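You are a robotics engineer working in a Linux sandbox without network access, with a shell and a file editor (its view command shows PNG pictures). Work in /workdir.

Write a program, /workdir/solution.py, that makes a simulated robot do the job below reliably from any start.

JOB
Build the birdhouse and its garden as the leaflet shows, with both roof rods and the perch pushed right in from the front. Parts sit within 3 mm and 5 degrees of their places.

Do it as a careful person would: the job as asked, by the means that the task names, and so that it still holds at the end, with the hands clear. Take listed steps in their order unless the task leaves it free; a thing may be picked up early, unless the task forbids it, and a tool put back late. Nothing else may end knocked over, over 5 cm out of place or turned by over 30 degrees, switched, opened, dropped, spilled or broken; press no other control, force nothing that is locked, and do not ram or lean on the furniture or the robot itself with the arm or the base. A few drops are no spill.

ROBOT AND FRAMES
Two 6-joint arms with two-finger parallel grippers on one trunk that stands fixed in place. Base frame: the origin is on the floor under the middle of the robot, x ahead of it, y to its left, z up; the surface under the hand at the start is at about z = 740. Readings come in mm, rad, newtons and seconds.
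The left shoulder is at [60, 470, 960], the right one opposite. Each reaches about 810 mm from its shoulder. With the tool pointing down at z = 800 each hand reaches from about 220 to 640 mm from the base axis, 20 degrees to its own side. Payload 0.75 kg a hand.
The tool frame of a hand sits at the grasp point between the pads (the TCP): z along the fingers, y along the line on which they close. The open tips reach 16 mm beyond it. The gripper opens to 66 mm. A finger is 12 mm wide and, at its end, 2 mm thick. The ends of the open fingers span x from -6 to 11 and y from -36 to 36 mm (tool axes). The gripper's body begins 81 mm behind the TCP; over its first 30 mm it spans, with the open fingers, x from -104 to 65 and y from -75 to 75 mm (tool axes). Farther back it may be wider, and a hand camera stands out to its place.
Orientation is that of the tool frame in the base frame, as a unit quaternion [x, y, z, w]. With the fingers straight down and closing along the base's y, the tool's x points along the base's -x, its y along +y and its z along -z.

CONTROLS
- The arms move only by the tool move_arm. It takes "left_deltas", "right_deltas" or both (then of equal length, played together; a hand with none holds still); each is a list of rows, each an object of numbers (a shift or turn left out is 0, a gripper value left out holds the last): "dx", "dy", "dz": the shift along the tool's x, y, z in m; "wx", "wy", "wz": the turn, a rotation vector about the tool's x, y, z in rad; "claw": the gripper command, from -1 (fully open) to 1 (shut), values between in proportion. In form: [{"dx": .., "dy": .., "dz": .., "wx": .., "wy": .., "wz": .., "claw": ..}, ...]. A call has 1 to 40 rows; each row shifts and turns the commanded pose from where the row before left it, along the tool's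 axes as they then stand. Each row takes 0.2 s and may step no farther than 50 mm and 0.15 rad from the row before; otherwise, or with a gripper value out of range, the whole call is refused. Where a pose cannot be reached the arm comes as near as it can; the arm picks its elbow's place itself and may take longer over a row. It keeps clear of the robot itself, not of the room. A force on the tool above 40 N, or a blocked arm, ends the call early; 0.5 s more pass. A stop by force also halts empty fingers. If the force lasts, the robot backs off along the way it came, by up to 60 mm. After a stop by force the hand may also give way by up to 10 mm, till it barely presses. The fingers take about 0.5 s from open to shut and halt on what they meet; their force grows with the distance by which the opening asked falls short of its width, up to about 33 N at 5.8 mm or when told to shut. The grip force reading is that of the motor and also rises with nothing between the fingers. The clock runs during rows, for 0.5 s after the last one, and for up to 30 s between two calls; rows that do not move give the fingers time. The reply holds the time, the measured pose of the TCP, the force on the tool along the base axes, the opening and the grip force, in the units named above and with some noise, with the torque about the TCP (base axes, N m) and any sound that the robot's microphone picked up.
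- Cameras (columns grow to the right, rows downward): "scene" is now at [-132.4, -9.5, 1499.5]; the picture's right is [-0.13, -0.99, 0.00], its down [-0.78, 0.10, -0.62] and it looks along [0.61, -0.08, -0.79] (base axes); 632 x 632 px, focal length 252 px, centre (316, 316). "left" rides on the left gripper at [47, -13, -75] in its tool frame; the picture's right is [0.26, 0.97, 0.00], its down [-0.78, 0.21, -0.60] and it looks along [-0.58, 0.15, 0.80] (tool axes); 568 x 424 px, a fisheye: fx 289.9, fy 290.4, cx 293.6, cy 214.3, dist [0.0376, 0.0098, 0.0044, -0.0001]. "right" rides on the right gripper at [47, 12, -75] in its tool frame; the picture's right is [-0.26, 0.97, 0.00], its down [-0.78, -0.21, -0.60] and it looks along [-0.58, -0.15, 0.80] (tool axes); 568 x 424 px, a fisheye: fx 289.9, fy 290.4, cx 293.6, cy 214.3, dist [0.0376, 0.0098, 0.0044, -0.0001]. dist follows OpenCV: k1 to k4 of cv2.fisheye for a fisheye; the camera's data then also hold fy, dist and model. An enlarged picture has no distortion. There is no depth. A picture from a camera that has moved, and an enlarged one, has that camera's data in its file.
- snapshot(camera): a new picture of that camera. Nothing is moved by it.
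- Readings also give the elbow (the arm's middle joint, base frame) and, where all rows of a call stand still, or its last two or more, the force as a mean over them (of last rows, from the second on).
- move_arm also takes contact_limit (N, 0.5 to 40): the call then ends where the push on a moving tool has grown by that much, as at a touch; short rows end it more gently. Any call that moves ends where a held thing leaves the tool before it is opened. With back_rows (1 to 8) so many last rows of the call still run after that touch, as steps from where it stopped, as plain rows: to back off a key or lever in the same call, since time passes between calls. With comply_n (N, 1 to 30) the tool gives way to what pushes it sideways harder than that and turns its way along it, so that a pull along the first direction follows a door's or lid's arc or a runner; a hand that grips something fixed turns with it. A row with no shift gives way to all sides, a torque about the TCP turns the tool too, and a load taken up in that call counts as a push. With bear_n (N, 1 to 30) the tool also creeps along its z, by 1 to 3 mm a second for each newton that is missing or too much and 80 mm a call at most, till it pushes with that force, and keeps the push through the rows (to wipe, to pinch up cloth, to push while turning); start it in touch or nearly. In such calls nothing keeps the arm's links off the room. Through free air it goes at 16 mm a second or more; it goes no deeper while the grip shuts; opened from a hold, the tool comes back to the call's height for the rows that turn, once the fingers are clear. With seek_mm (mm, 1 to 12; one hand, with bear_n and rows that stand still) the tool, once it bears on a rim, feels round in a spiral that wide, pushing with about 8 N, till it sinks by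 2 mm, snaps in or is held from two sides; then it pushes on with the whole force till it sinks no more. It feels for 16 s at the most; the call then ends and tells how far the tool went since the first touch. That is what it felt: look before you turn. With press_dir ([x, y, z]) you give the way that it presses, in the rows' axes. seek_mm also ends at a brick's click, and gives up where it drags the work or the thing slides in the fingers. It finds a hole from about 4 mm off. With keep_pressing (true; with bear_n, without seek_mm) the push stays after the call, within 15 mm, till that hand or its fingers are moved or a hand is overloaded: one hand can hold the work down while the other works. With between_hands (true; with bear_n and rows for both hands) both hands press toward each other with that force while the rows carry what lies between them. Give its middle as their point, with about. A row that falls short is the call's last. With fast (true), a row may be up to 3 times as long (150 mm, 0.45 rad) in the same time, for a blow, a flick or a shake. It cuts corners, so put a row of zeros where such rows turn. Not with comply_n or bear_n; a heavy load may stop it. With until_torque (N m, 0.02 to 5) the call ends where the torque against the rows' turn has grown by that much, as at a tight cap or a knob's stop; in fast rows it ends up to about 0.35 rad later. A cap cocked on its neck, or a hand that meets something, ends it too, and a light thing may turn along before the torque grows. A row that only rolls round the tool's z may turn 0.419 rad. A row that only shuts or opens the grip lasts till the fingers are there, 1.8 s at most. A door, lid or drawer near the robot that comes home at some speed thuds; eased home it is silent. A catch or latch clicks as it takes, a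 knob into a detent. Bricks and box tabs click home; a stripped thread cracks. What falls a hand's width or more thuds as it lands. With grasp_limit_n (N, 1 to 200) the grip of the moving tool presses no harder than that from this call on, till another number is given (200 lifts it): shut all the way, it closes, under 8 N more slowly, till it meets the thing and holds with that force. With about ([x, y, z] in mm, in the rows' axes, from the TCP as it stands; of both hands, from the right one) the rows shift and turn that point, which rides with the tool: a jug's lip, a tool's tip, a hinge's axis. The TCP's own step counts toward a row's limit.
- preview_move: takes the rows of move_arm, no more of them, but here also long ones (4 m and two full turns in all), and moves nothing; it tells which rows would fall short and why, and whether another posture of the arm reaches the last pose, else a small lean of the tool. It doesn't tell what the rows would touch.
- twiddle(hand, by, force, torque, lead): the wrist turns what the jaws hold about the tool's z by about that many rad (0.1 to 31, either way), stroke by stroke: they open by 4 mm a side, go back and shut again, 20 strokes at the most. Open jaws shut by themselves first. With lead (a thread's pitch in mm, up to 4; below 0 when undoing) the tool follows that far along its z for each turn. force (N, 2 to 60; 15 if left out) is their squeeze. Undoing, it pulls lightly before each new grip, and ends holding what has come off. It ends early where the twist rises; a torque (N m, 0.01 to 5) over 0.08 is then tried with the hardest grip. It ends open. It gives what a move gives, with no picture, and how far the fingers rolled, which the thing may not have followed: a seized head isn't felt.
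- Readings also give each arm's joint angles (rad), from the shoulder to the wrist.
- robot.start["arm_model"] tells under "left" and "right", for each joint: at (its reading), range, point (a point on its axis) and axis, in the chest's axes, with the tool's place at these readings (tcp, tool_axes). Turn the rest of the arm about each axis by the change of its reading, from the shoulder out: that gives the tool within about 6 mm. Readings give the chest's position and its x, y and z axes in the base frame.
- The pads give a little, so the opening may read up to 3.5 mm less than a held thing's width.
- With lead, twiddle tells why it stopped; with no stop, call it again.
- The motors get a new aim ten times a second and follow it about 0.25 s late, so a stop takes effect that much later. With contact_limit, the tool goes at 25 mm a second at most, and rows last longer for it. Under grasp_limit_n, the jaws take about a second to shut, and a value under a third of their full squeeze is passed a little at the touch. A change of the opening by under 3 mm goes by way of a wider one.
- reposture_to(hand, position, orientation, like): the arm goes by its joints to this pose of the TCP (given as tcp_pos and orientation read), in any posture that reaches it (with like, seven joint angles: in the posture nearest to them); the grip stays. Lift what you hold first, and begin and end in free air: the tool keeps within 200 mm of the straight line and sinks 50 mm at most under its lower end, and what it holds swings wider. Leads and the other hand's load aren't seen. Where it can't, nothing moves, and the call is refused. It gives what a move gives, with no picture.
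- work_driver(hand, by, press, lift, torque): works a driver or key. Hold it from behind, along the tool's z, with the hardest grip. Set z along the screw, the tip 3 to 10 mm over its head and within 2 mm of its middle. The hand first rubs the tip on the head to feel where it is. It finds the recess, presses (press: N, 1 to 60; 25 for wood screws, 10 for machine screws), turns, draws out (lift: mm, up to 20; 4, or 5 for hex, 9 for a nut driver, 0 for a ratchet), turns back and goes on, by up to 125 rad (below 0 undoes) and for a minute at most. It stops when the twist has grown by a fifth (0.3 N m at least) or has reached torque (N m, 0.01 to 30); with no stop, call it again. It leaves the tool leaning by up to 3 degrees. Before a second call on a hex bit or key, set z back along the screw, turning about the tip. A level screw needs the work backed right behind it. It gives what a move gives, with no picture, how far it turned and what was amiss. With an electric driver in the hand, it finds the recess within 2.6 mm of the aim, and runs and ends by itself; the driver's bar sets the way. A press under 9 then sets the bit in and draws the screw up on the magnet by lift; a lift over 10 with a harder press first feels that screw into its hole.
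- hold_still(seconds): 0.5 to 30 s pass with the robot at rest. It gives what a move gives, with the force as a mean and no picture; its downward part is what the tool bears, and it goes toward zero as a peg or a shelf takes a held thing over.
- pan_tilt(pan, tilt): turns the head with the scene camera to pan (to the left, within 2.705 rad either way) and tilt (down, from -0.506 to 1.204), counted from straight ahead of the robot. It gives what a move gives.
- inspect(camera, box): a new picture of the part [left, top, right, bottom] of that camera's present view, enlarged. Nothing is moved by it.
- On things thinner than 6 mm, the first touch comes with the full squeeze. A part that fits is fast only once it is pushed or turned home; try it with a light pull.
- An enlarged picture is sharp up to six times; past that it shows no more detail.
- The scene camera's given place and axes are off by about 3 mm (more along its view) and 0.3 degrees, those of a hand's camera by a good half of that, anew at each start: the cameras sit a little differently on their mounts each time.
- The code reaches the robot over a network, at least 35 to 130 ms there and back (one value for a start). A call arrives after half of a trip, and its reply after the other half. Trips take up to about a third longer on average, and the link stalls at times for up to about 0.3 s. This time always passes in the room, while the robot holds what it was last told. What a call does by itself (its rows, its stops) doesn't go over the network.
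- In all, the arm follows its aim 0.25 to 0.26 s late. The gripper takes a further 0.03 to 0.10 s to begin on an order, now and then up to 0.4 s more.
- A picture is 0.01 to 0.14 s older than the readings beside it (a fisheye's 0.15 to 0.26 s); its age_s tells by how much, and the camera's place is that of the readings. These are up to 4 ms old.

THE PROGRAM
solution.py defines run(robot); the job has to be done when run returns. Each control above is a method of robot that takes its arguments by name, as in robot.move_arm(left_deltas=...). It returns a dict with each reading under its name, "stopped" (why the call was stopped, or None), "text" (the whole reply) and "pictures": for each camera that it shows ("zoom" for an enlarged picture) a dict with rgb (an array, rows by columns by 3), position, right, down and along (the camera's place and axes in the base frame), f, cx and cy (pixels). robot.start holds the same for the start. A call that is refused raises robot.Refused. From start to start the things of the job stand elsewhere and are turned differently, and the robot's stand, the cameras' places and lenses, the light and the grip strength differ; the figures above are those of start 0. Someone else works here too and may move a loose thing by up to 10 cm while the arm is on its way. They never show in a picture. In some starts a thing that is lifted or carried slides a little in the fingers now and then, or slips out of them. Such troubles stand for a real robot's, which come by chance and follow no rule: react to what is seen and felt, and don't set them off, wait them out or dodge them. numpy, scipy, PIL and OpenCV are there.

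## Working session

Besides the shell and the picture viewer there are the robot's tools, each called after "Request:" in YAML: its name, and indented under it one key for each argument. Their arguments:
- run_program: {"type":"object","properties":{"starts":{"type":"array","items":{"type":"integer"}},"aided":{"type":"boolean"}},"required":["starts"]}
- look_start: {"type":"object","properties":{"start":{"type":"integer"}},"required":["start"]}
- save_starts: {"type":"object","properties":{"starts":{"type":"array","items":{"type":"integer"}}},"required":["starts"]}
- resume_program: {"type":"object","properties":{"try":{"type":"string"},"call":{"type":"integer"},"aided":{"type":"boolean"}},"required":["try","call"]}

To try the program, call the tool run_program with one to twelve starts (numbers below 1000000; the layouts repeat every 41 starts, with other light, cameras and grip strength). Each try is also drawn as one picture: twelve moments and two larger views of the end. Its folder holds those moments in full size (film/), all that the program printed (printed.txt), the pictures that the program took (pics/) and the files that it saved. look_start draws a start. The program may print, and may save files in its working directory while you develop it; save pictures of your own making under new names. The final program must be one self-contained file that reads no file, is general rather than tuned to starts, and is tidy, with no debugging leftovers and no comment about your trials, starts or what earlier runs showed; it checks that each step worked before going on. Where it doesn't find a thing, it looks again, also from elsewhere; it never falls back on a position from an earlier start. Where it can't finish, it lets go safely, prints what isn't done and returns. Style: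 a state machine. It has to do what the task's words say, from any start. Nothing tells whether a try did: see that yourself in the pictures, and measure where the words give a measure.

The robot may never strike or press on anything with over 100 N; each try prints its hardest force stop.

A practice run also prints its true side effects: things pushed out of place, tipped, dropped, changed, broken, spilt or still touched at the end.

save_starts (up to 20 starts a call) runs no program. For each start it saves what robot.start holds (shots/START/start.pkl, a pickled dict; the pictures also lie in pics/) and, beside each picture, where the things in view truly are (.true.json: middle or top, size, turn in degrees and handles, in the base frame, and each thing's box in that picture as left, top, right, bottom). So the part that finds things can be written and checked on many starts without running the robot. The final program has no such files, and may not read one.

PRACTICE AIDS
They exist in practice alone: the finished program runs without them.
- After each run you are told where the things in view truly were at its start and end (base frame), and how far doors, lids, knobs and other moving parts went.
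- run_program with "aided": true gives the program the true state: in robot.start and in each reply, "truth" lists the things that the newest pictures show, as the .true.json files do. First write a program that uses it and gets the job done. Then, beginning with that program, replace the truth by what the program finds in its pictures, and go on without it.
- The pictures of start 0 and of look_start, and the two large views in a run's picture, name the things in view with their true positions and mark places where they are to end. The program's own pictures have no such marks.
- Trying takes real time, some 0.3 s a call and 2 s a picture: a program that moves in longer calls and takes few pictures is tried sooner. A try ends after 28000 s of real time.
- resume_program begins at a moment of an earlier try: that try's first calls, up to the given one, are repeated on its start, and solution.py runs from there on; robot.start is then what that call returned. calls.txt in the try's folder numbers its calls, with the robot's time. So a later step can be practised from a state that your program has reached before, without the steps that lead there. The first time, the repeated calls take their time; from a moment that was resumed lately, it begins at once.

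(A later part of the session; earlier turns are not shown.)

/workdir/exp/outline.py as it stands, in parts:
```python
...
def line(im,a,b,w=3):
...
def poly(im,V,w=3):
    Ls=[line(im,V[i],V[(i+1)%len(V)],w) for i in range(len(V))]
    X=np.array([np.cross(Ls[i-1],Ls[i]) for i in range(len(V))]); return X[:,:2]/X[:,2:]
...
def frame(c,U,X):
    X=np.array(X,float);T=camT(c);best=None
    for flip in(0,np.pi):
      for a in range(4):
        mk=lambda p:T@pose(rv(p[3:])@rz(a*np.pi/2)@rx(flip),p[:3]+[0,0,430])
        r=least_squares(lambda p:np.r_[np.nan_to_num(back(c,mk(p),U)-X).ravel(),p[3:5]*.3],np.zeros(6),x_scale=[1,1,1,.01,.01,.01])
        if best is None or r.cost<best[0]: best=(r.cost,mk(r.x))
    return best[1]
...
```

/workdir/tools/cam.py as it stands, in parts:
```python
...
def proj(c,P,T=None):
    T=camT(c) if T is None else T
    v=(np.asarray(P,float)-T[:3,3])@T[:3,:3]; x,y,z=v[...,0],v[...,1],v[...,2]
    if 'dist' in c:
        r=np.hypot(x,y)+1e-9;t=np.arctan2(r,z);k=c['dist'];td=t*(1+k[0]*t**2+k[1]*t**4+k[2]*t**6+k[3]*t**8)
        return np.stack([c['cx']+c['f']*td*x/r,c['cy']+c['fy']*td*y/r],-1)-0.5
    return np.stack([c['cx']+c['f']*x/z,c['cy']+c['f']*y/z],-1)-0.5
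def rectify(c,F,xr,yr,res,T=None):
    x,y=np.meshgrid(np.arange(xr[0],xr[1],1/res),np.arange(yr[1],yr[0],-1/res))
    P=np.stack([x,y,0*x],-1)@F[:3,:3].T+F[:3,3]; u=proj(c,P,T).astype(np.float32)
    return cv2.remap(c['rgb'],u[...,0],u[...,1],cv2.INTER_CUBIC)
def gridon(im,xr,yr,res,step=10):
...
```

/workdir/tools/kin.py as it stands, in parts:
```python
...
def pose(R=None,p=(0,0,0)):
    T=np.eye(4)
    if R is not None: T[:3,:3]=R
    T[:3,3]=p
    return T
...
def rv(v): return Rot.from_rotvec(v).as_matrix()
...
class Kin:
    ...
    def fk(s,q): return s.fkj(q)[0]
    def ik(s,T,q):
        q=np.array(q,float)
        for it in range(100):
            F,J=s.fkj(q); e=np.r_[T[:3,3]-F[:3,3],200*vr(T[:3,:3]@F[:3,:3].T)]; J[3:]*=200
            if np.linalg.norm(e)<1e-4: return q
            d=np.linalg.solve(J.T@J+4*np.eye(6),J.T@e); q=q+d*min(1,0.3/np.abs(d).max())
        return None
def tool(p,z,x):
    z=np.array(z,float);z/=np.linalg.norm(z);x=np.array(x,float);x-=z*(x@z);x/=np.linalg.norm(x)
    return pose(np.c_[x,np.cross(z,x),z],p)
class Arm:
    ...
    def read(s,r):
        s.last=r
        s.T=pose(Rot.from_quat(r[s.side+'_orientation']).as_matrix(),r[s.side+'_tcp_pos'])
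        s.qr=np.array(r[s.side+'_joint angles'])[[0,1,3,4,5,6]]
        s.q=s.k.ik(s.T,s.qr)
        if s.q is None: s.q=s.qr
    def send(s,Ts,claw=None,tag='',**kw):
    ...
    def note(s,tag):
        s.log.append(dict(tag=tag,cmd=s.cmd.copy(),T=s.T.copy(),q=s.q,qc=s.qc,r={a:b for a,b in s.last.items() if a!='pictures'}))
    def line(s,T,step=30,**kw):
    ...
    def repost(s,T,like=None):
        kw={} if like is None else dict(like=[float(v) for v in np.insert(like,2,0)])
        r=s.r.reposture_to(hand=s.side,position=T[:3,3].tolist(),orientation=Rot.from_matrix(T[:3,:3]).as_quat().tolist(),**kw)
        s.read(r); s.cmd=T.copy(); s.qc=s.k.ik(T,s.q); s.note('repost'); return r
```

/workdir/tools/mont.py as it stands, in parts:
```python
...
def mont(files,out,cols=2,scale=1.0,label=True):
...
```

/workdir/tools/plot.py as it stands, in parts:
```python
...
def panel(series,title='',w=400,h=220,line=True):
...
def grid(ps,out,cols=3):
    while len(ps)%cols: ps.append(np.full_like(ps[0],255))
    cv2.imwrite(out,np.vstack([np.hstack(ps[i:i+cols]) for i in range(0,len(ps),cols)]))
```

View /workdir/v/a.png

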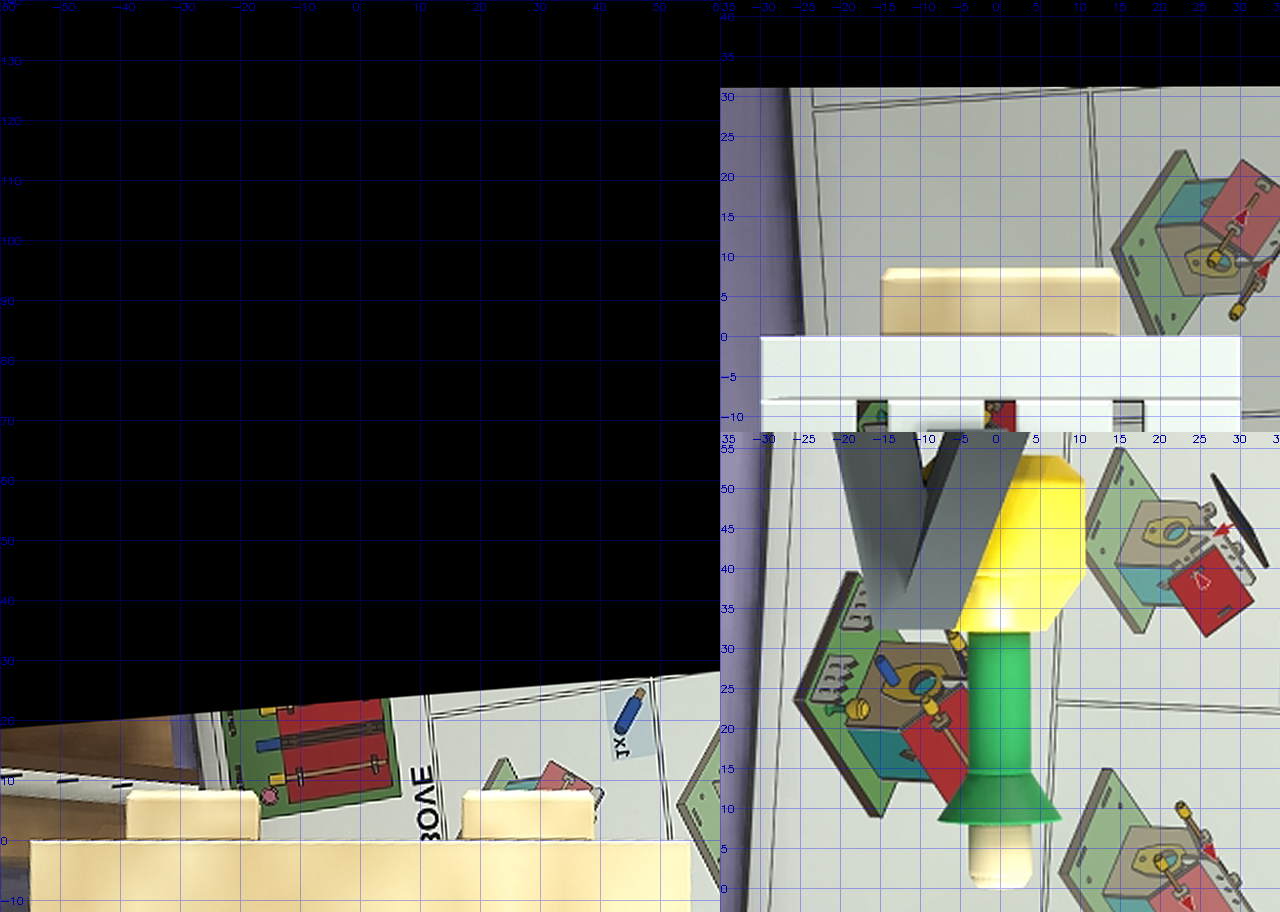

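```bash
cd /workdir
cat > exp/outline2.py <<'EOF'
from outline import *
S=pickle.load(open('runs/006_start6/shots.pkl','rb'));S2=pickle.load(open('runs/007_start6/shots.pkl','rb'))
n=np.nan
c=S[3]['pic'];im=c['rgb']
U=poly(im,[(543,171),(571,525),(274,551),(247,192)]); 
l2=line(im,(195,470),(122,396));l3=line(im,(247,192),(218,231))
e1=np.cross(l2,line(im,(571,525),(274,551)));e2=np.cross(l3,line(im,(543,171),(247,192)));U[2]=e1[:2]/e1[2];U[3]=e2[:2]/e2[2]
F=frame(c,U,[(55,0),(-55,0),(-55,91.7),(55,91.7)])
a=gridon(rectify(c,F,(-62,62),(70,140),10),(-62,62),(70,140),10,5)
c=S[9]['pic'];U=[(436,162),(436,540),(249,540),(249,161)];F=frame(c,U,[(30,0),(-30,0),(-30,29.7),(30,29.7)]);b=gridon(rectify(c,F,(-32,0),(-12,42),10),(-32,0),(-12,42),10,5)
s=S2[15];T=s['left'][2]; g1=gridon(rectify(s['pic'],T@pose(np.c_[[0,0,1],[1,0,0],[0,1,0]],[0,-5,0]),(-90,25),(-67.5,67.5),4),(-90,25),(-67.5,67.5),4)
s=S2[14];T=s['left'][2]; g2=gridon(rectify(s['pic'],T@pose(np.c_[[0,0,1],[0,1,0],[-1,0,0]],[-10,0,0]),(-90,25),(-67.5,67.5),4),(-90,25),(-67.5,67.5),4)
cv2.imwrite('v/a.png',np.vstack([a,np.hstack([b,g1,g2])])[...,::-1])
EOF
PYTHONPATH=exp python3 exp/outline2.py
```

```text
Traceback (most recent call last):
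  File "/workdir/exp/outline2.py", line 1, in <module>
    from outline import *
  File "/workdir/exp/outline.py", line 2, in <module>
    from cam import *; import pickle
    ^^^^^^^^^^^^^^^^^
  File "/workdir/tools/cam.py", line 1, in <module>
    import numpy as np, cv2
ModuleNotFoundError: No module named 'cv2'
```

View /workdir/v/a.png

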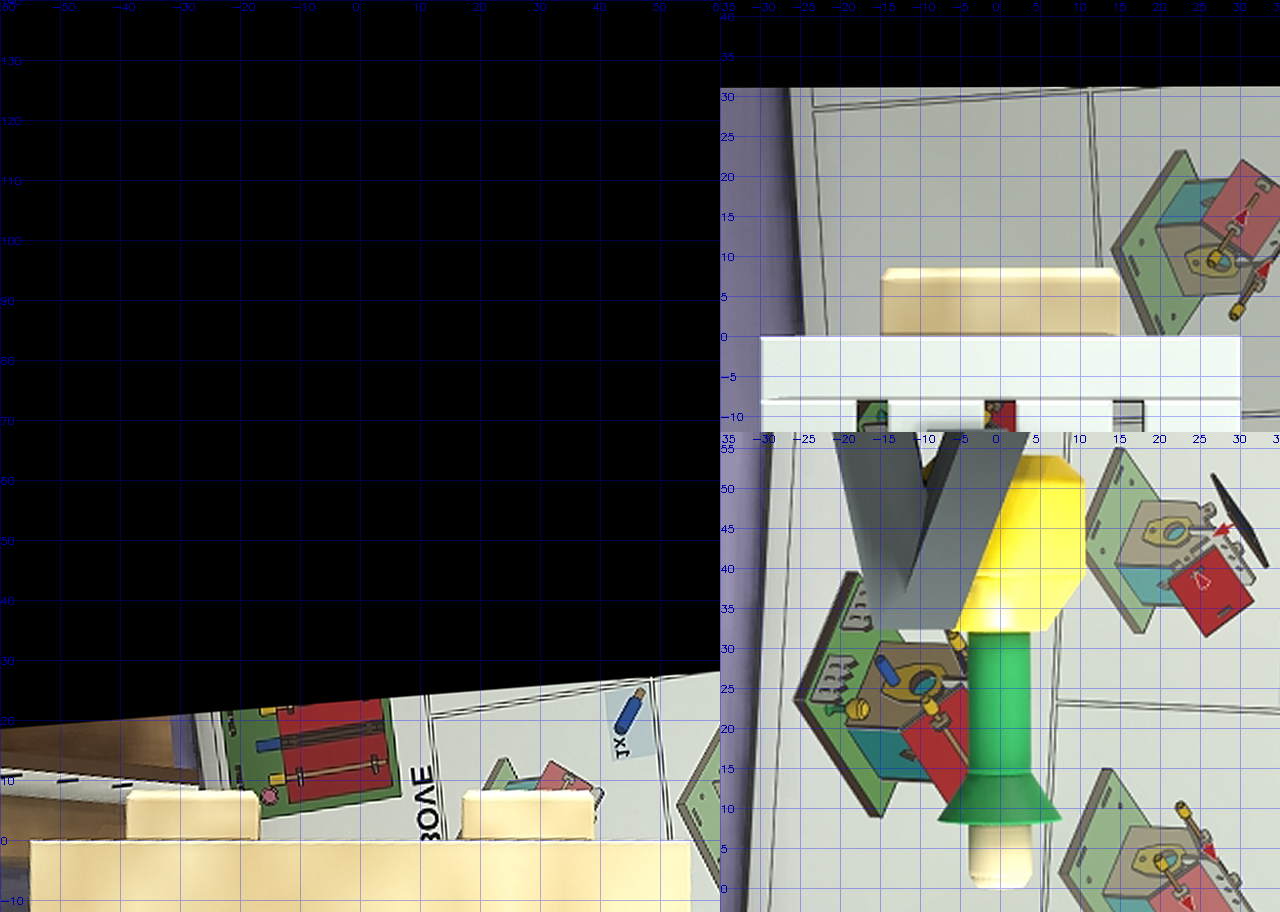

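```bash
cd /workdir; rm v/a.png; python3 exp/outline2.py
```

```text
(no output)
```

View /workdir/v/a.png

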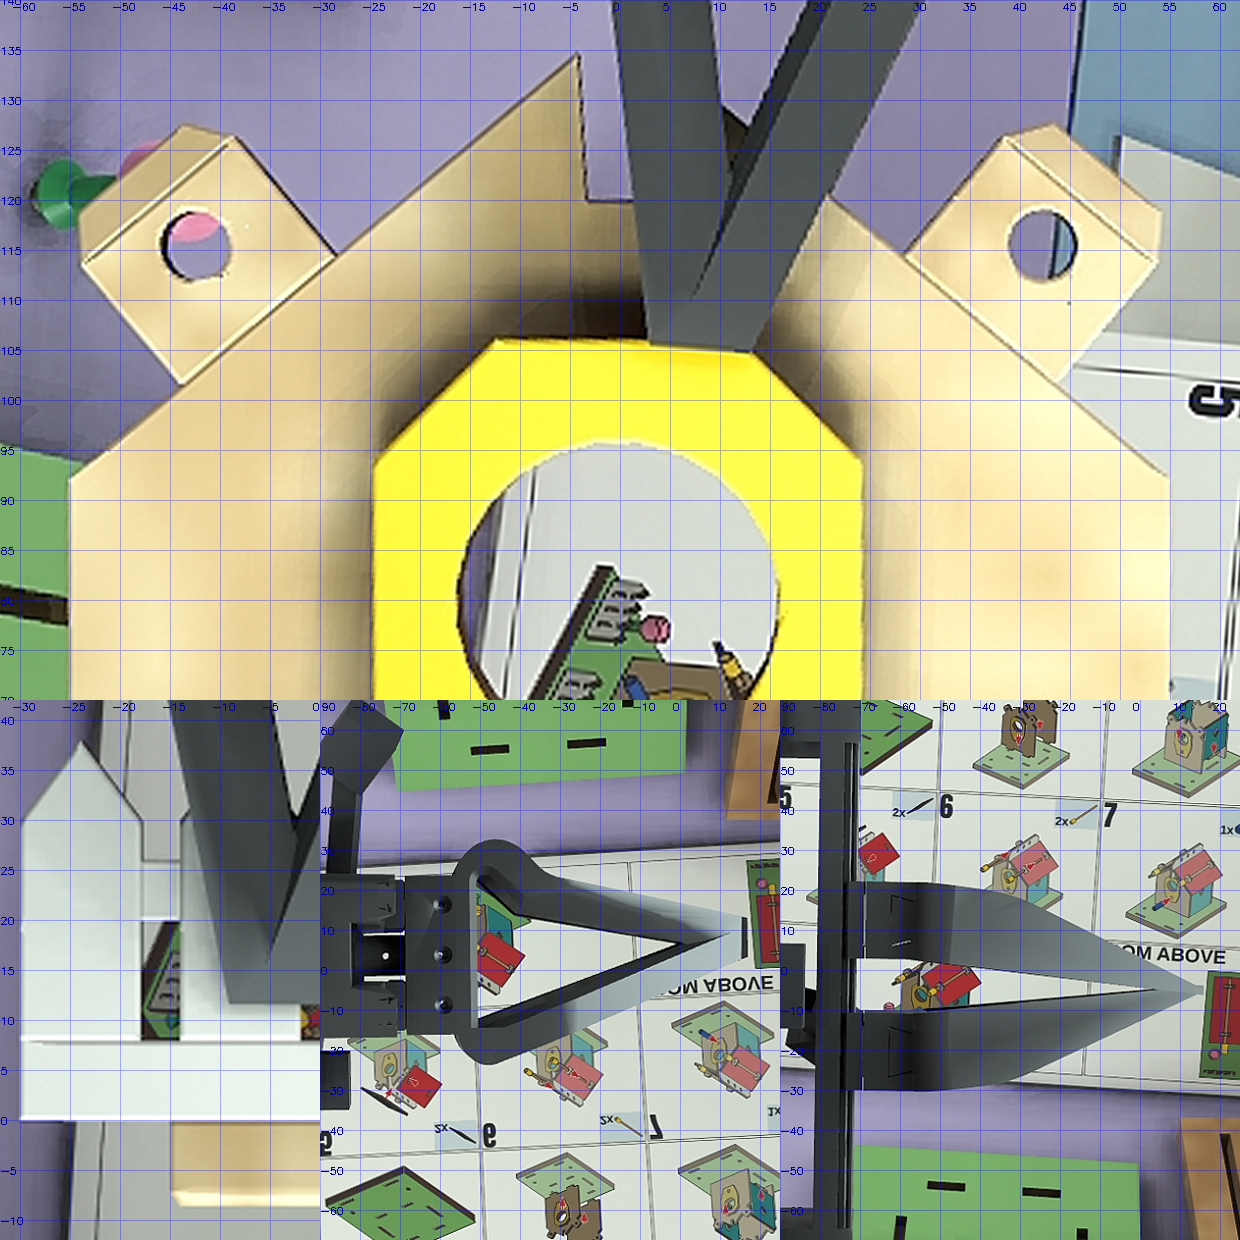

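```bash
cd /workdir
python3 - <<'EOF'
import sys; sys.path.insert(0,'tools')
from plot import *; from kin import *; import pickle
np.set_printoptions(precision=2,suppress=True,linewidth=200)
ps=[]
s=6
L=pickle.load(open(f'runs/004_start{s}/log.pkl','rb'))
K=Kin(pickle.load(open(f'shots/{s}/start.pkl','rb'))['arm_model']['right'],np.array([0,0,960.]))
q=np.array([l['q'] for l in L]);qc=np.array([l['qc'] for l in L]);qr=np.array([l['r']['right_joint angles'] for l in L])[:,[0,1,3,4,5,6]]
for j in range(6): ps.append(panel([(q[:67,j]-qc[0,j])*1e3,(qc[:67,j]-qc[0,j])*1e3,(qr[:67,j]-qc[0,j])*1e3],f's{s} j{j} mrad: ik blue, cmd green, raw red',w=500,h=260))
d=np.array([l['T'][:3,3]-K.fk(a)[:3,3] for l,a in zip(L,qr)]); w=np.array([vr(l['T'][:3,:3]@K.fk(a)[:3,:3].T) for l,a in zip(L,qr)])*1e3
ps.append(panel(list(d.T),'tcp - fk(raw)',500,260));ps.append(panel(list(w.T),'rot - fk(raw) mrad',500,260))
f=np.array([l['r']['right_wrist_force'] for l in L]);ps.append(panel(list(f.T),'force',500,260))
grid(ps,'v/a.png'); print(d.std(0),w.std(0))
for j in range(6): print(np.unique(qr[:67,j])[:22]*1000)
EOF
```

```text
[0.29 0.25 0.32] [1.11 1.07 1.17]
[819. 822. 824. 826. 827. 829. 831. 833. 834. 836. 838. 840. 841. 843. 845. 846. 848. 850. 852.]
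[553. 557. 559. 560. 562. 564. 569. 571. 572. 574. 576. 579. 581. 583. 585.]
[1206. 1208. 1210. 1211. 1213. 1215. 1216. 1218. 1220. 1222. 1225. 1227. 1229. 1230.]
[-19. -10.  -9.  -5.  -3.   0.   3.   5.   7.   9.  10.  12.  14.  16.  17.  19.  23.  26.  30.  31.  33.  35.]
[1374. 1375. 1377. 1384. 1386. 1389. 1391. 1393. 1400. 1401. 1403. 1405. 1407. 1408. 1410. 1412. 1415. 1417. 1419. 1424. 1426. 1428.]
[806. 810. 820. 822. 827. 829. 831. 834. 836. 840. 841. 843. 846. 848. 850. 852. 853. 855. 857. 860. 862. 864.]
```

View /workdir/v/a.png

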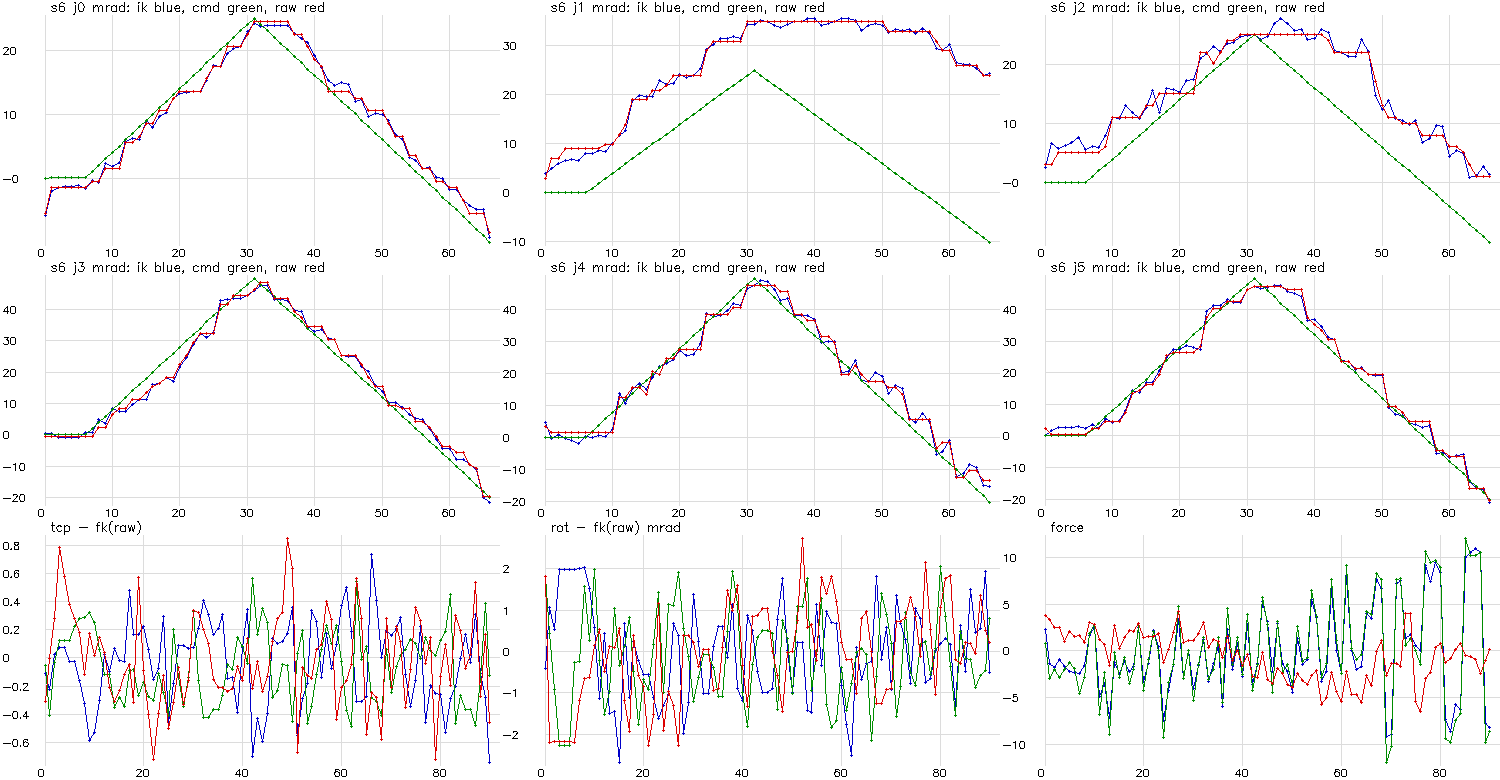

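```bash
cd /workdir; cat > solution.py <<'EOF'
import sys; sys.path.insert(0,'/workdir/tools')
from kin import *
import pickle
def run(robot):
    A=Arm(robot,'right')
    T=tool([400,-100,900],[0.2,0.3,-1],[-1,0,0])
    r=A.repost(T,A.q)
    q0=A.qc.copy(); rng=np.random.default_rng(0)
    w=np.array([3,14,9,6,6,4])*1e-3
    V={'plain':[0,0],
       'fix3':[3,3,0,0],'fix5':[5,5,2.5,0,0],'fix-3':[-3,-3,0,0],
       'd1_2':[2*(1-i/10)*(-1)**i for i in range(11)],
       'd1_4':[4*(1-i/12)*(-1)**i for i in range(13)],
       'd1_7':[7*(1-i/20)*(-1)**i for i in range(21)],
       'd2_2':[2*(1-(i//2)/8)*(-1)**(i//2) for i in range(17)],
       'd2_3':[3*(1-(i//2)/6)*(-1)**(i//2) for i in range(13)]}
    for k,v in V.items():
        for i in range(11):
            q=q0+rng.normal(size=6)*0.002
            A.send([A.k.fk(q+a*w*[1,1,-1,1,1,1]) for a in v],tag=k)
    pickle.dump(A.log,open('log.pkl','wb'))
EOF
cat > exp/dith.py <<'EOF'
import sys,glob; sys.path.insert(0,'/workdir/tools')
from kin import *; import pickle
np.set_printoptions(precision=2,suppress=True,linewidth=200)
for f in sorted(glob.glob(f'runs/{sys.argv[1]}_*/log.pkl')):
    L=pickle.load(open(f,'rb'));print(f)
    for k in dict.fromkeys(l['tag'] for l in L[1:]):
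        M=[l for l in L if l['tag']==k][1:]
        if len(M)<3: continue
        e=np.array([((l['T']-l['cmd'])@[0,0,60,1])[:3] for l in M]);dq=np.array([l['q']-l['qc'] for l in M])*1e3
        print('%8s'%k,'sd',e.std(0),'mean',e.mean(0).round(1),'dq sd',dq.std(0).round(1),'mean',dq.mean(0).round(1))
EOF
```

```text
(no output)
```

Request:
run_program:
  starts: [5,14]

```text
start 5: the program crashed; ended at 128 s after 68 calls; force stops 0; side effects: none; picture: runs/008_start5/film.png
truly, at the start (base frame, mm): birdhouse floor middle [547.0, -16.0, 749.0], turned -110.0 degrees; plain gable middle [587.0, 316.0, 818.0], turned -3.0 degrees; entrance gable middle [584.0, 259.0, 818.0], turned -3.0 degrees; side wall middle [581.0, 208.0, 796.0], turned -3.0 degrees; roof panel middle [567.0, -242.0, 787.0], turned 177.0 degrees; side wall middle [579.0, 154.0, 796.0], turned -3.0 degrees; roof panel middle [569.0, -296.0, 787.0], turned 177.0 degrees; ridge board middle [564.0, -188.0, 771.0], turned 2.0 degrees; picket fence middle [401.0, 226.0, 770.0], turned -18.0 degrees; wooden tulip middle [302.0, -14.0, 767.0], turned 174.0 degrees; picket fence middle [386.0, 179.0, 770.0], turned -18.0 degrees; wooden tulip middle [343.0, 78.0, 767.0], turned 140.0 degrees; roof rod middle [369.0, -275.0, 765.0], turned -2.0 degrees; roof rod middle [324.0, -273.0, 765.0], turned -2.0 degrees; perch middle [421.0, -236.0, 756.0], turned -98.0 degrees; rod rest middle [368.0, -279.0, 754.0], turned -2.0 degrees
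truly, at the end (base frame, mm): birdhouse floor middle [547.0, -16.0, 749.0], turned -110.0 degrees; plain gable middle [587.0, 316.0, 818.0], turned -3.0 degrees; entrance gable middle [584.0, 259.0, 818.0], turned -3.0 degrees; side wall middle [581.0, 208.0, 796.0], turned -3.0 degrees; roof panel middle [567.0, -242.0, 787.0], turned 177.0 degrees; side wall middle [579.0, 154.0, 796.0], turned -3.0 degrees; roof panel middle [569.0, -296.0, 787.0], turned 177.0 degrees; ridge board middle [564.0, -188.0, 771.0], turned 2.0 degrees; picket fence middle [401.0, 226.0, 770.0], turned -18.0 degrees; wooden tulip middle [302.0, -14.0, 767.0], turned 174.0 degrees; picket fence middle [386.0, 179.0, 770.0], turned -18.0 degrees; wooden tulip middle [343.0, 78.0, 767.0], turned 140.0 degrees; roof rod middle [369.0, -275.0, 765.0], turned -2.0 degrees; roof rod middle [324.0, -273.0, 765.0], turned -2.0 degrees; perch middle [421.0, -236.0, 756.0], turned -98.0 degrees; rod rest middle [368.0, -279.0, 754.0], turned -2.0 degrees
Traceback (most recent call last):
  File "solution.py", line 20, in run
    A.send([A.k.fk(q+a*w*[1,1,-1,1,1,1]) for a in v],tag=k)
    ~~~~~~^^^^^^^^^^^^^^^^^^^^^^^^^^^^^^^^^^^^^^^^^^^^^^^^^
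  File "/workdir/tools/kin.py", line 56, in send
    r=s.r.move_arm(**{s.side+'_deltas':rows},**kw); s.read(r)
Refused: row 2 steps farther than a row can; nothing moved

start 14: the program crashed; ended at 126 s after 68 calls; force stops 0; side effects: none; picture: runs/008_start14/film.png
truly, at the start (base frame, mm): birdhouse floor middle [526.0, 0.0, 749.0], turned -90.0 degrees; plain gable middle [589.0, 379.0, 818.0], turned -9.0 degrees; entrance gable middle [580.0, 323.0, 818.0], turned -9.0 degrees; side wall middle [571.0, 272.0, 796.0], turned -9.0 degrees; roof panel middle [574.0, -197.0, 787.0], turned -172.0 degrees; side wall middle [562.0, 219.0, 796.0], turned -9.0 degrees; roof panel middle [586.0, -249.0, 787.0], turned -172.0 degrees; ridge board middle [562.0, -144.0, 771.0], turned 13.0 degrees; picket fence middle [396.0, 278.0, 770.0], turned -2.0 degrees; wooden tulip middle [322.0, 152.0, 767.0], turned -26.0 degrees; picket fence middle [395.0, 228.0, 770.0], turned -2.0 degrees; wooden tulip middle [457.0, 462.0, 767.0], turned 44.0 degrees; roof rod middle [367.0, -186.0, 765.0], turned -3.0 degrees; roof rod middle [322.0, -184.0, 765.0], turned -3.0 degrees; perch middle [412.0, -189.0, 765.0], turned -3.0 degrees; rod rest middle [366.0, -190.0, 754.0], turned -3.0 degrees
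truly, at the end (base frame, mm): birdhouse floor middle [526.0, 0.0, 749.0], turned -90.0 degrees; plain gable middle [589.0, 379.0, 818.0], turned -9.0 degrees; entrance gable middle [580.0, 323.0, 818.0], turned -9.0 degrees; side wall middle [571.0, 272.0, 796.0], turned -9.0 degrees; roof panel middle [574.0, -197.0, 787.0], turned -172.0 degrees; side wall middle [562.0, 219.0, 796.0], turned -9.0 degrees; roof panel middle [586.0, -249.0, 787.0], turned -172.0 degrees; ridge board middle [562.0, -144.0, 771.0], turned 13.0 degrees; picket fence middle [396.0, 278.0, 770.0], turned -2.0 degrees; wooden tulip middle [322.0, 152.0, 767.0], turned -26.0 degrees; picket fence middle [395.0, 228.0, 770.0], turned -2.0 degrees; wooden tulip middle [457.0, 462.0, 767.0], turned 44.0 degrees; roof rod middle [367.0, -186.0, 765.0], turned -3.0 degrees; roof rod middle [322.0, -184.0, 765.0], turned -3.0 degrees; perch middle [412.0, -189.0, 765.0], turned -3.0 degrees; rod rest middle [366.0, -190.0, 754.0], turned -3.0 degrees
Traceback (most recent call last):
  File "solution.py", line 20, in run
    A.send([A.k.fk(q+a*w*[1,1,-1,1,1,1]) for a in v],tag=k)
    ~~~~~~^^^^^^^^^^^^^^^^^^^^^^^^^^^^^^^^^^^^^^^^^^^^^^^^^
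  File "/workdir/tools/kin.py", line 56, in send
    r=s.r.move_arm(**{s.side+'_deltas':rows},**kw); s.read(r)
Refused: row 2 steps farther than a row can; nothing moved
```

```bash
cd /workdir; python3 exp/dith.py 008
```

```text
(no output)
```

```bash
cd /workdir; python3 - <<'EOF'
s=open('solution.py').read()
s=s.replace("'d1_7':[7*(1-i/20)*(-1)**i for i in range(21)],","'d1_1.3':[1.3*(1-i/20)*(-1)**i for i in range(10)]+[0],'d1_1':[1*(-1)**i for i in range(6)]+[0],")
s=s.replace("    pickle.dump(A.log","        pickle.dump(A.log")
open('solution.py','w').write(s)
EOF
```

```text
(no output)
```

Request:
run_program:
  starts: [5]

```text
start 5: the program ran to its end; ended at 260 s after 111 calls; force stops 0; side effects: none; picture: runs/009_start5/film.png
truly, at the start (base frame, mm): birdhouse floor middle [547.0, -16.0, 749.0], turned -110.0 degrees; plain gable middle [587.0, 316.0, 818.0], turned -3.0 degrees; entrance gable middle [584.0, 259.0, 818.0], turned -3.0 degrees; side wall middle [581.0, 208.0, 796.0], turned -3.0 degrees; roof panel middle [567.0, -242.0, 787.0], turned 177.0 degrees; side wall middle [579.0, 154.0, 796.0], turned -3.0 degrees; roof panel middle [569.0, -296.0, 787.0], turned 177.0 degrees; ridge board middle [564.0, -188.0, 771.0], turned 2.0 degrees; picket fence middle [401.0, 226.0, 770.0], turned -18.0 degrees; wooden tulip middle [302.0, -14.0, 767.0], turned 174.0 degrees; picket fence middle [386.0, 179.0, 770.0], turned -18.0 degrees; wooden tulip middle [343.0, 78.0, 767.0], turned 140.0 degrees; roof rod middle [369.0, -275.0, 765.0], turned -2.0 degrees; roof rod middle [324.0, -273.0, 765.0], turned -2.0 degrees; perch middle [421.0, -236.0, 756.0], turned -98.0 degrees; rod rest middle [368.0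, -279.0, 754.0], turned -2.0 degrees
truly, at the end (base frame, mm): birdhouse floor middle [547.0, -16.0, 749.0], turned -110.0 degrees; plain gable middle [587.0, 316.0, 818.0], turned -3.0 degrees; entrance gable middle [584.0, 259.0, 818.0], turned -3.0 degrees; side wall middle [581.0, 208.0, 796.0], turned -3.0 degrees; roof panel middle [567.0, -242.0, 787.0], turned 177.0 degrees; side wall middle [579.0, 154.0, 796.0], turned -3.0 degrees; roof panel middle [569.0, -296.0, 787.0], turned 177.0 degrees; ridge board middle [564.0, -188.0, 771.0], turned 2.0 degrees; picket fence middle [401.0, 226.0, 770.0], turned -18.0 degrees; wooden tulip middle [302.0, -14.0, 767.0], turned 174.0 degrees; picket fence middle [386.0, 179.0, 770.0], turned -18.0 degrees; wooden tulip middle [343.0, 78.0, 767.0], turned 140.0 degrees; roof rod middle [369.0, -275.0, 765.0], turned -2.0 degrees; roof rod middle [324.0, -273.0, 765.0], turned -2.0 degrees; perch middle [421.0, -236.0, 756.0], turned -98.0 degrees; rod rest middle [368.0, -279.0, 754.0], turned -2.0 degrees
```

```bash
cd /workdir; python3 exp/dith.py 009
```

```text
runs/009_start5/log.pkl
   plain sd [0.98 0.86 1.2 ] mean [-2.3 -2.  -5.8] dq sd [2.1 2.6 1.1 3.5 2.6 3. ] mean [0.4 8.1 3.8 0.  2.7 0.4]
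    fix3 sd [0.42 0.42 0.23] mean [ -4.7  -2.7 -17.2] dq sd [1.2 2.1 3.8 3.5 4.  3.4] mean [ 1.7 32.4  0.   2.9  4.6  1.7]
    fix5 sd [0.42 0.59 0.38] mean [ -4.5  -3.  -16.9] dq sd [1.8 1.5 3.  2.8 3.1 4.5] mean [ 1.1 32.  -0.6  2.5  6.   2.5]
   fix-3 sd [0.51 0.39 0.25] mean [-3.  -5.6 -8.6] dq sd [1.3 1.7 2.6 3.1 2.9 3.2] mean [-2.   4.9 18.4 -3.1 -5.6 -1.3]
    d1_2 sd [0.47 0.7  0.4 ] mean [ -3.8  -4.2 -14.7] dq sd [1.3 1.1 1.9 2.6 2.6 3.5] mean [-0.6 23.1  7.8  0.4 -0.5 -2.2]
    d1_4 sd [0.49 0.72 0.89] mean [ -3.3  -5.  -13.5] dq sd [1.1 1.7 2.  2.7 4.  2. ] mean [-1.8 17.8 13.5 -0.1 -5.6 -2.2]
  d1_1.3 sd [0.34 0.24 0.6 ] mean [ -3.2  -5.4 -13.4] dq sd [0.8 1.3 1.5 2.6 2.7 2.6] mean [-3.8 17.1 14.2  3.5 -5.4 -9.2]
    d1_1 sd [0.53 0.6  0.97] mean [ -3.1  -5.8 -13.5] dq sd [0.9 1.9 2.1 1.4 2.  2.9] mean [ -5.2  17.   14.8   5.5  -5.4 -11.8]
    d2_2 sd [0.59 0.57 0.54] mean [ -3.   -6.1 -12.6] dq sd [1.3 1.4 1.4 3.6 2.7 5.6] mean [ -6.5  15.6  13.4   6.8  -1.5 -12.6]
    d2_3 sd [0.7  0.52 0.49] mean [ -2.6  -6.8 -12.8] dq sd [0.9 1.6 1.7 3.9 2.8 5.1] mean [ -6.9  15.3  14.5   3.9  -2.2 -12.1]
```

```bash
cd /workdir; python3 - <<'EOF'
import sys; sys.path.insert(0,'tools')
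from plot import *; from kin import *; import pickle
np.set_printoptions(precision=2,suppress=True,linewidth=200)
ps=[]
for f in ('009_start5','004_start6'):
    L=pickle.load(open(f'runs/{f}/log.pkl','rb'))
    E=[inv(l['cmd'])@l['T'] for l in L]
    d=np.array([e[:3,3] for e in E]);w=np.array([vr(e[:3,:3]) for e in E])*1e3
    ps.append(panel(list(d.T),'pos err tool axes',520,300));ps.append(panel(list(w.T),'rot err mrad',520,300))
    ps.append(panel(list(np.array([l['r']['right_wrist_force'] for l in L]).T),'force',520,300))
    if f[2]=='9':
        dq=np.array([l['q']-l['qc'] for l in L[13:34]]);print(np.corrcoef(dq.T))
grid(ps,'v/a.png')
EOF
```

```text
[[ 1.    0.19 -0.23 -0.7   0.24  0.74]
 [ 0.19  1.   -0.92 -0.28  0.78  0.31]
 [-0.23 -0.92  1.    0.36 -0.93 -0.41]
 [-0.7  -0.28  0.36  1.   -0.51 -0.69]
 [ 0.24  0.78 -0.93 -0.51  1.    0.43]
 [ 0.74  0.31 -0.41 -0.69  0.43  1.  ]]
```

View /workdir/v/a.png

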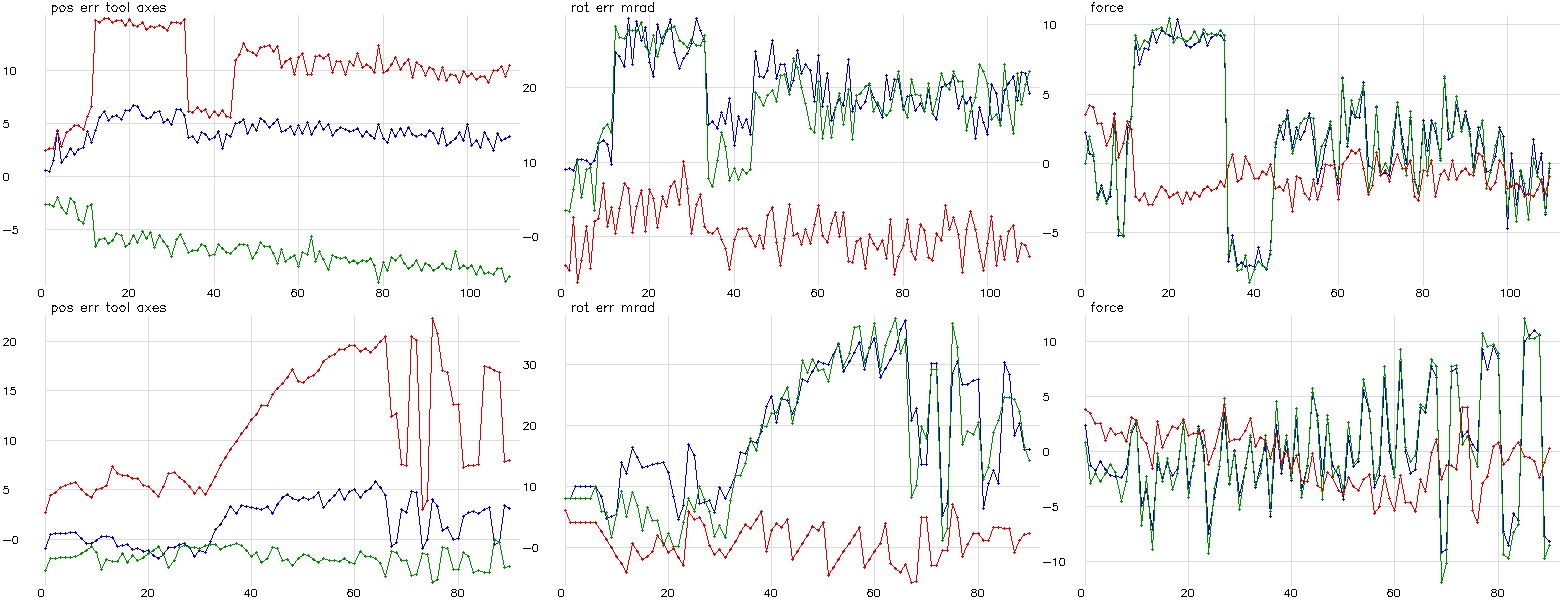

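```bash
cd /workdir; df -h . | tail -1; cat > solution.py <<'EOF'
import sys; sys.path.insert(0,'/workdir/tools')
from cam import *
import pickle
def run(robot):
    A=Arm(robot,'right'); L=Arm(robot,'left'); out=[]
    L.repost(tool([250,450,1050],[0,0,-1],[-1,0,0]),L.q); A.repost(tool([250,-450,1050],[0,0,-1],[-1,0,0]),A.q)
    S=robot.start['pictures']['scene']
    def shot(cam,tag,box=None):
        r=robot.snapshot(camera=cam) if box is None else robot.inspect(camera=cam,box=[float(b) for b in box])
        p=list(r['pictures'].values())[0]
        out.append(dict(tag=tag,cam=cam,pic=p,box=box,left=(L.T,L.q),right=(A.T,A.q),truth=r.get('truth'))); return p
    def sz(P,size,tag):
        u=proj(S,P);h=S['f']*size/2/((np.array(P)-S['position'])@S['along']); shot('scene',tag,[*(u-h),*(u+h)])
    sz([480,40,760],1150,'all');sz([344,-191,755],190,'rest');sz([527,-186,780],240,'roof');sz([499,333,800],290,'wall');sz([292,209,755],240,'garden');sz([731,-48,873],520,'leaf');sz([457,7,750],290,'floor')
    for p,z,x in(((350,-190,830),(0,0,-1),(-1,0,0)),((350,-300,815),(0,1,-0.7),(0,0,1)),((260,-190,815),(1,0.2,-0.8),(0,0,1))):
        A.repost(tool(p,z,x),A.q); c=shot('right','h'); u=np.clip(proj(c,[350,-191,765]),[150,150],[418,274]); shot('right','hz',[*(u-150),*(u+150)])
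    shot('scene','arm',[250,150,632,532])
    pickle.dump(out,open('shots.pkl','wb'))
    T=tool([400,-100,920],[0.2,0.3,-1],[-1,0,0])
    r=A.repost(T,A.q)
    w=np.array([3,14,-9,6,6,4])*1e-3
    for k,d in dict(same=np.zeros(6),x=[.2,0,0,0,0,0],z=[0,0,.2,0,0,0],wx=[0,0,0,.0015,0,0],wz=[0,0,0,0,0,.0015]).items():
        for i in range(16 if k!='same' else 6):
            e=np.array(d)*i; q=A.k.ik(pose(rv(e[3:])@T[:3,:3],T[:3,3]+e[:3]),A.q)
            A.send([A.k.fk(q+a*w) for a in (3,3,0,0)],tag=k)
        pickle.dump(A.log,open('log.pkl','wb'))
EOF
```

```text
/dev/vda        252G  1.6G   80G   2% /
```

Request:
run_program:
  starts: [6]
  aided: true

```text
start 6: the program crashed; ended at 8 s after 16 calls; force stops 0; side effects: none; picture: runs/010_start6/film.png
truly, at the start (base frame, mm): birdhouse floor middle [457.0, 7.0, 749.0], turned -91.0 degrees; plain gable middle [501.0, 414.0, 818.0], turned -1.0 degrees; entrance gable middle [500.0, 357.0, 818.0], turned -1.0 degrees; side wall middle [498.0, 306.0, 796.0], turned -1.0 degrees; roof panel middle [528.0, -186.0, 787.0], turned 178.0 degrees; side wall middle [497.0, 252.0, 796.0], turned -1.0 degrees; roof panel middle [531.0, -240.0, 787.0], turned 178.0 degrees; ridge board middle [525.0, -133.0, 771.0], turned 3.0 degrees; picket fence middle [294.0, 184.0, 770.0], turned 5.0 degrees; wooden tulip middle [485.0, 151.0, 767.0], turned -179.0 degrees; picket fence middle [299.0, 135.0, 770.0], turned 5.0 degrees; wooden tulip middle [324.0, 384.0, 767.0], turned 61.0 degrees; roof rod middle [344.0, -187.0, 765.0], turned 9.0 degrees; roof rod middle [299.0, -194.0, 765.0], turned 9.0 degrees; perch middle [388.0, -181.0, 765.0], turned 9.0 degrees; garden holder middle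 [292.0, 209.0, 747.0], turned -85.0 degrees
truly, at the end (base frame, mm): birdhouse floor middle [457.0, 7.0, 749.0], turned -91.0 degrees; plain gable middle [501.0, 414.0, 818.0], turned -1.0 degrees; entrance gable middle [500.0, 357.0, 818.0], turned -1.0 degrees; side wall middle [498.0, 306.0, 796.0], turned -1.0 degrees; roof panel middle [528.0, -186.0, 787.0], turned 178.0 degrees; side wall middle [497.0, 252.0, 796.0], turned -1.0 degrees; roof panel middle [531.0, -240.0, 787.0], turned 178.0 degrees; ridge board middle [525.0, -133.0, 771.0], turned 3.0 degrees; picket fence middle [294.0, 184.0, 770.0], turned 5.0 degrees; wooden tulip middle [485.0, 151.0, 767.0], turned -179.0 degrees; picket fence middle [299.0, 135.0, 770.0], turned 5.0 degrees; wooden tulip middle [324.0, 384.0, 767.0], turned 61.0 degrees; roof rod middle [344.0, -187.0, 765.0], turned 9.0 degrees; roof rod middle [299.0, -194.0, 765.0], turned 9.0 degrees; perch middle [388.0, -181.0, 765.0], turned 9.0 degrees; rod rest middle [344.0, -191.0, 754.0], turned 9.0 degrees
Traceback (most recent call last):
  File "solution.py", line 16, in run
    A.repost(tool(p,z,x),A.q); c=shot('right','h'); u=np.clip(proj(c,[350,-191,765]),[150,150],[418,274]); shot('right','hz',[*(u-150),*(u+150)])
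    ~~~~~~~~^^^^^^^^^^^^^^^^^
  File "/workdir/tools/kin.py", line 67, in repost
    r=s.r.reposture_to(hand=s.side,position=T[:3,3].tolist(),orientation=Rot.from_matrix(T[:3,:3]).as_quat().tolist(),**kw)
Refused: it found no way there; nothing moved
```

```bash
cd /workdir; python3 - <<'EOF'
import sys; sys.path.insert(0,'tools')
from plot import *; from kin import *; import pickle; from mont import mont
L=pickle.load(open('runs/010_start6/log.pkl','rb'));L=[l for l in L if l['tag']!='repost']
d=np.array([l['T'][:3,3]-L[0]['T'][:3,3] for l in L]);w=np.array([vr(l['T'][:3,:3]@L[0]['T'][:3,:3].T) for l in L])*1e3
grid([panel(list(d.T),'pos',600,300),panel(list(w.T),'rot',600,300)],'v/a.png',2)
S=pickle.load(open('runs/010_start6/shots.pkl','rb'))
print([t for s in S for t in s['truth'] if t['name'] in('leaflet',)][:1])
mont([S[i]['pic']['rgb'] for i in (0,1,5,8,10,12)],'v/b.png',3,0.75)
EOF
```

```text
Traceback (most recent call last):
  File "<stdin>", line 3, in <module>
FileNotFoundError: [Errno 2] No such file or directory: 'runs/010_start6/log.pkl'
```

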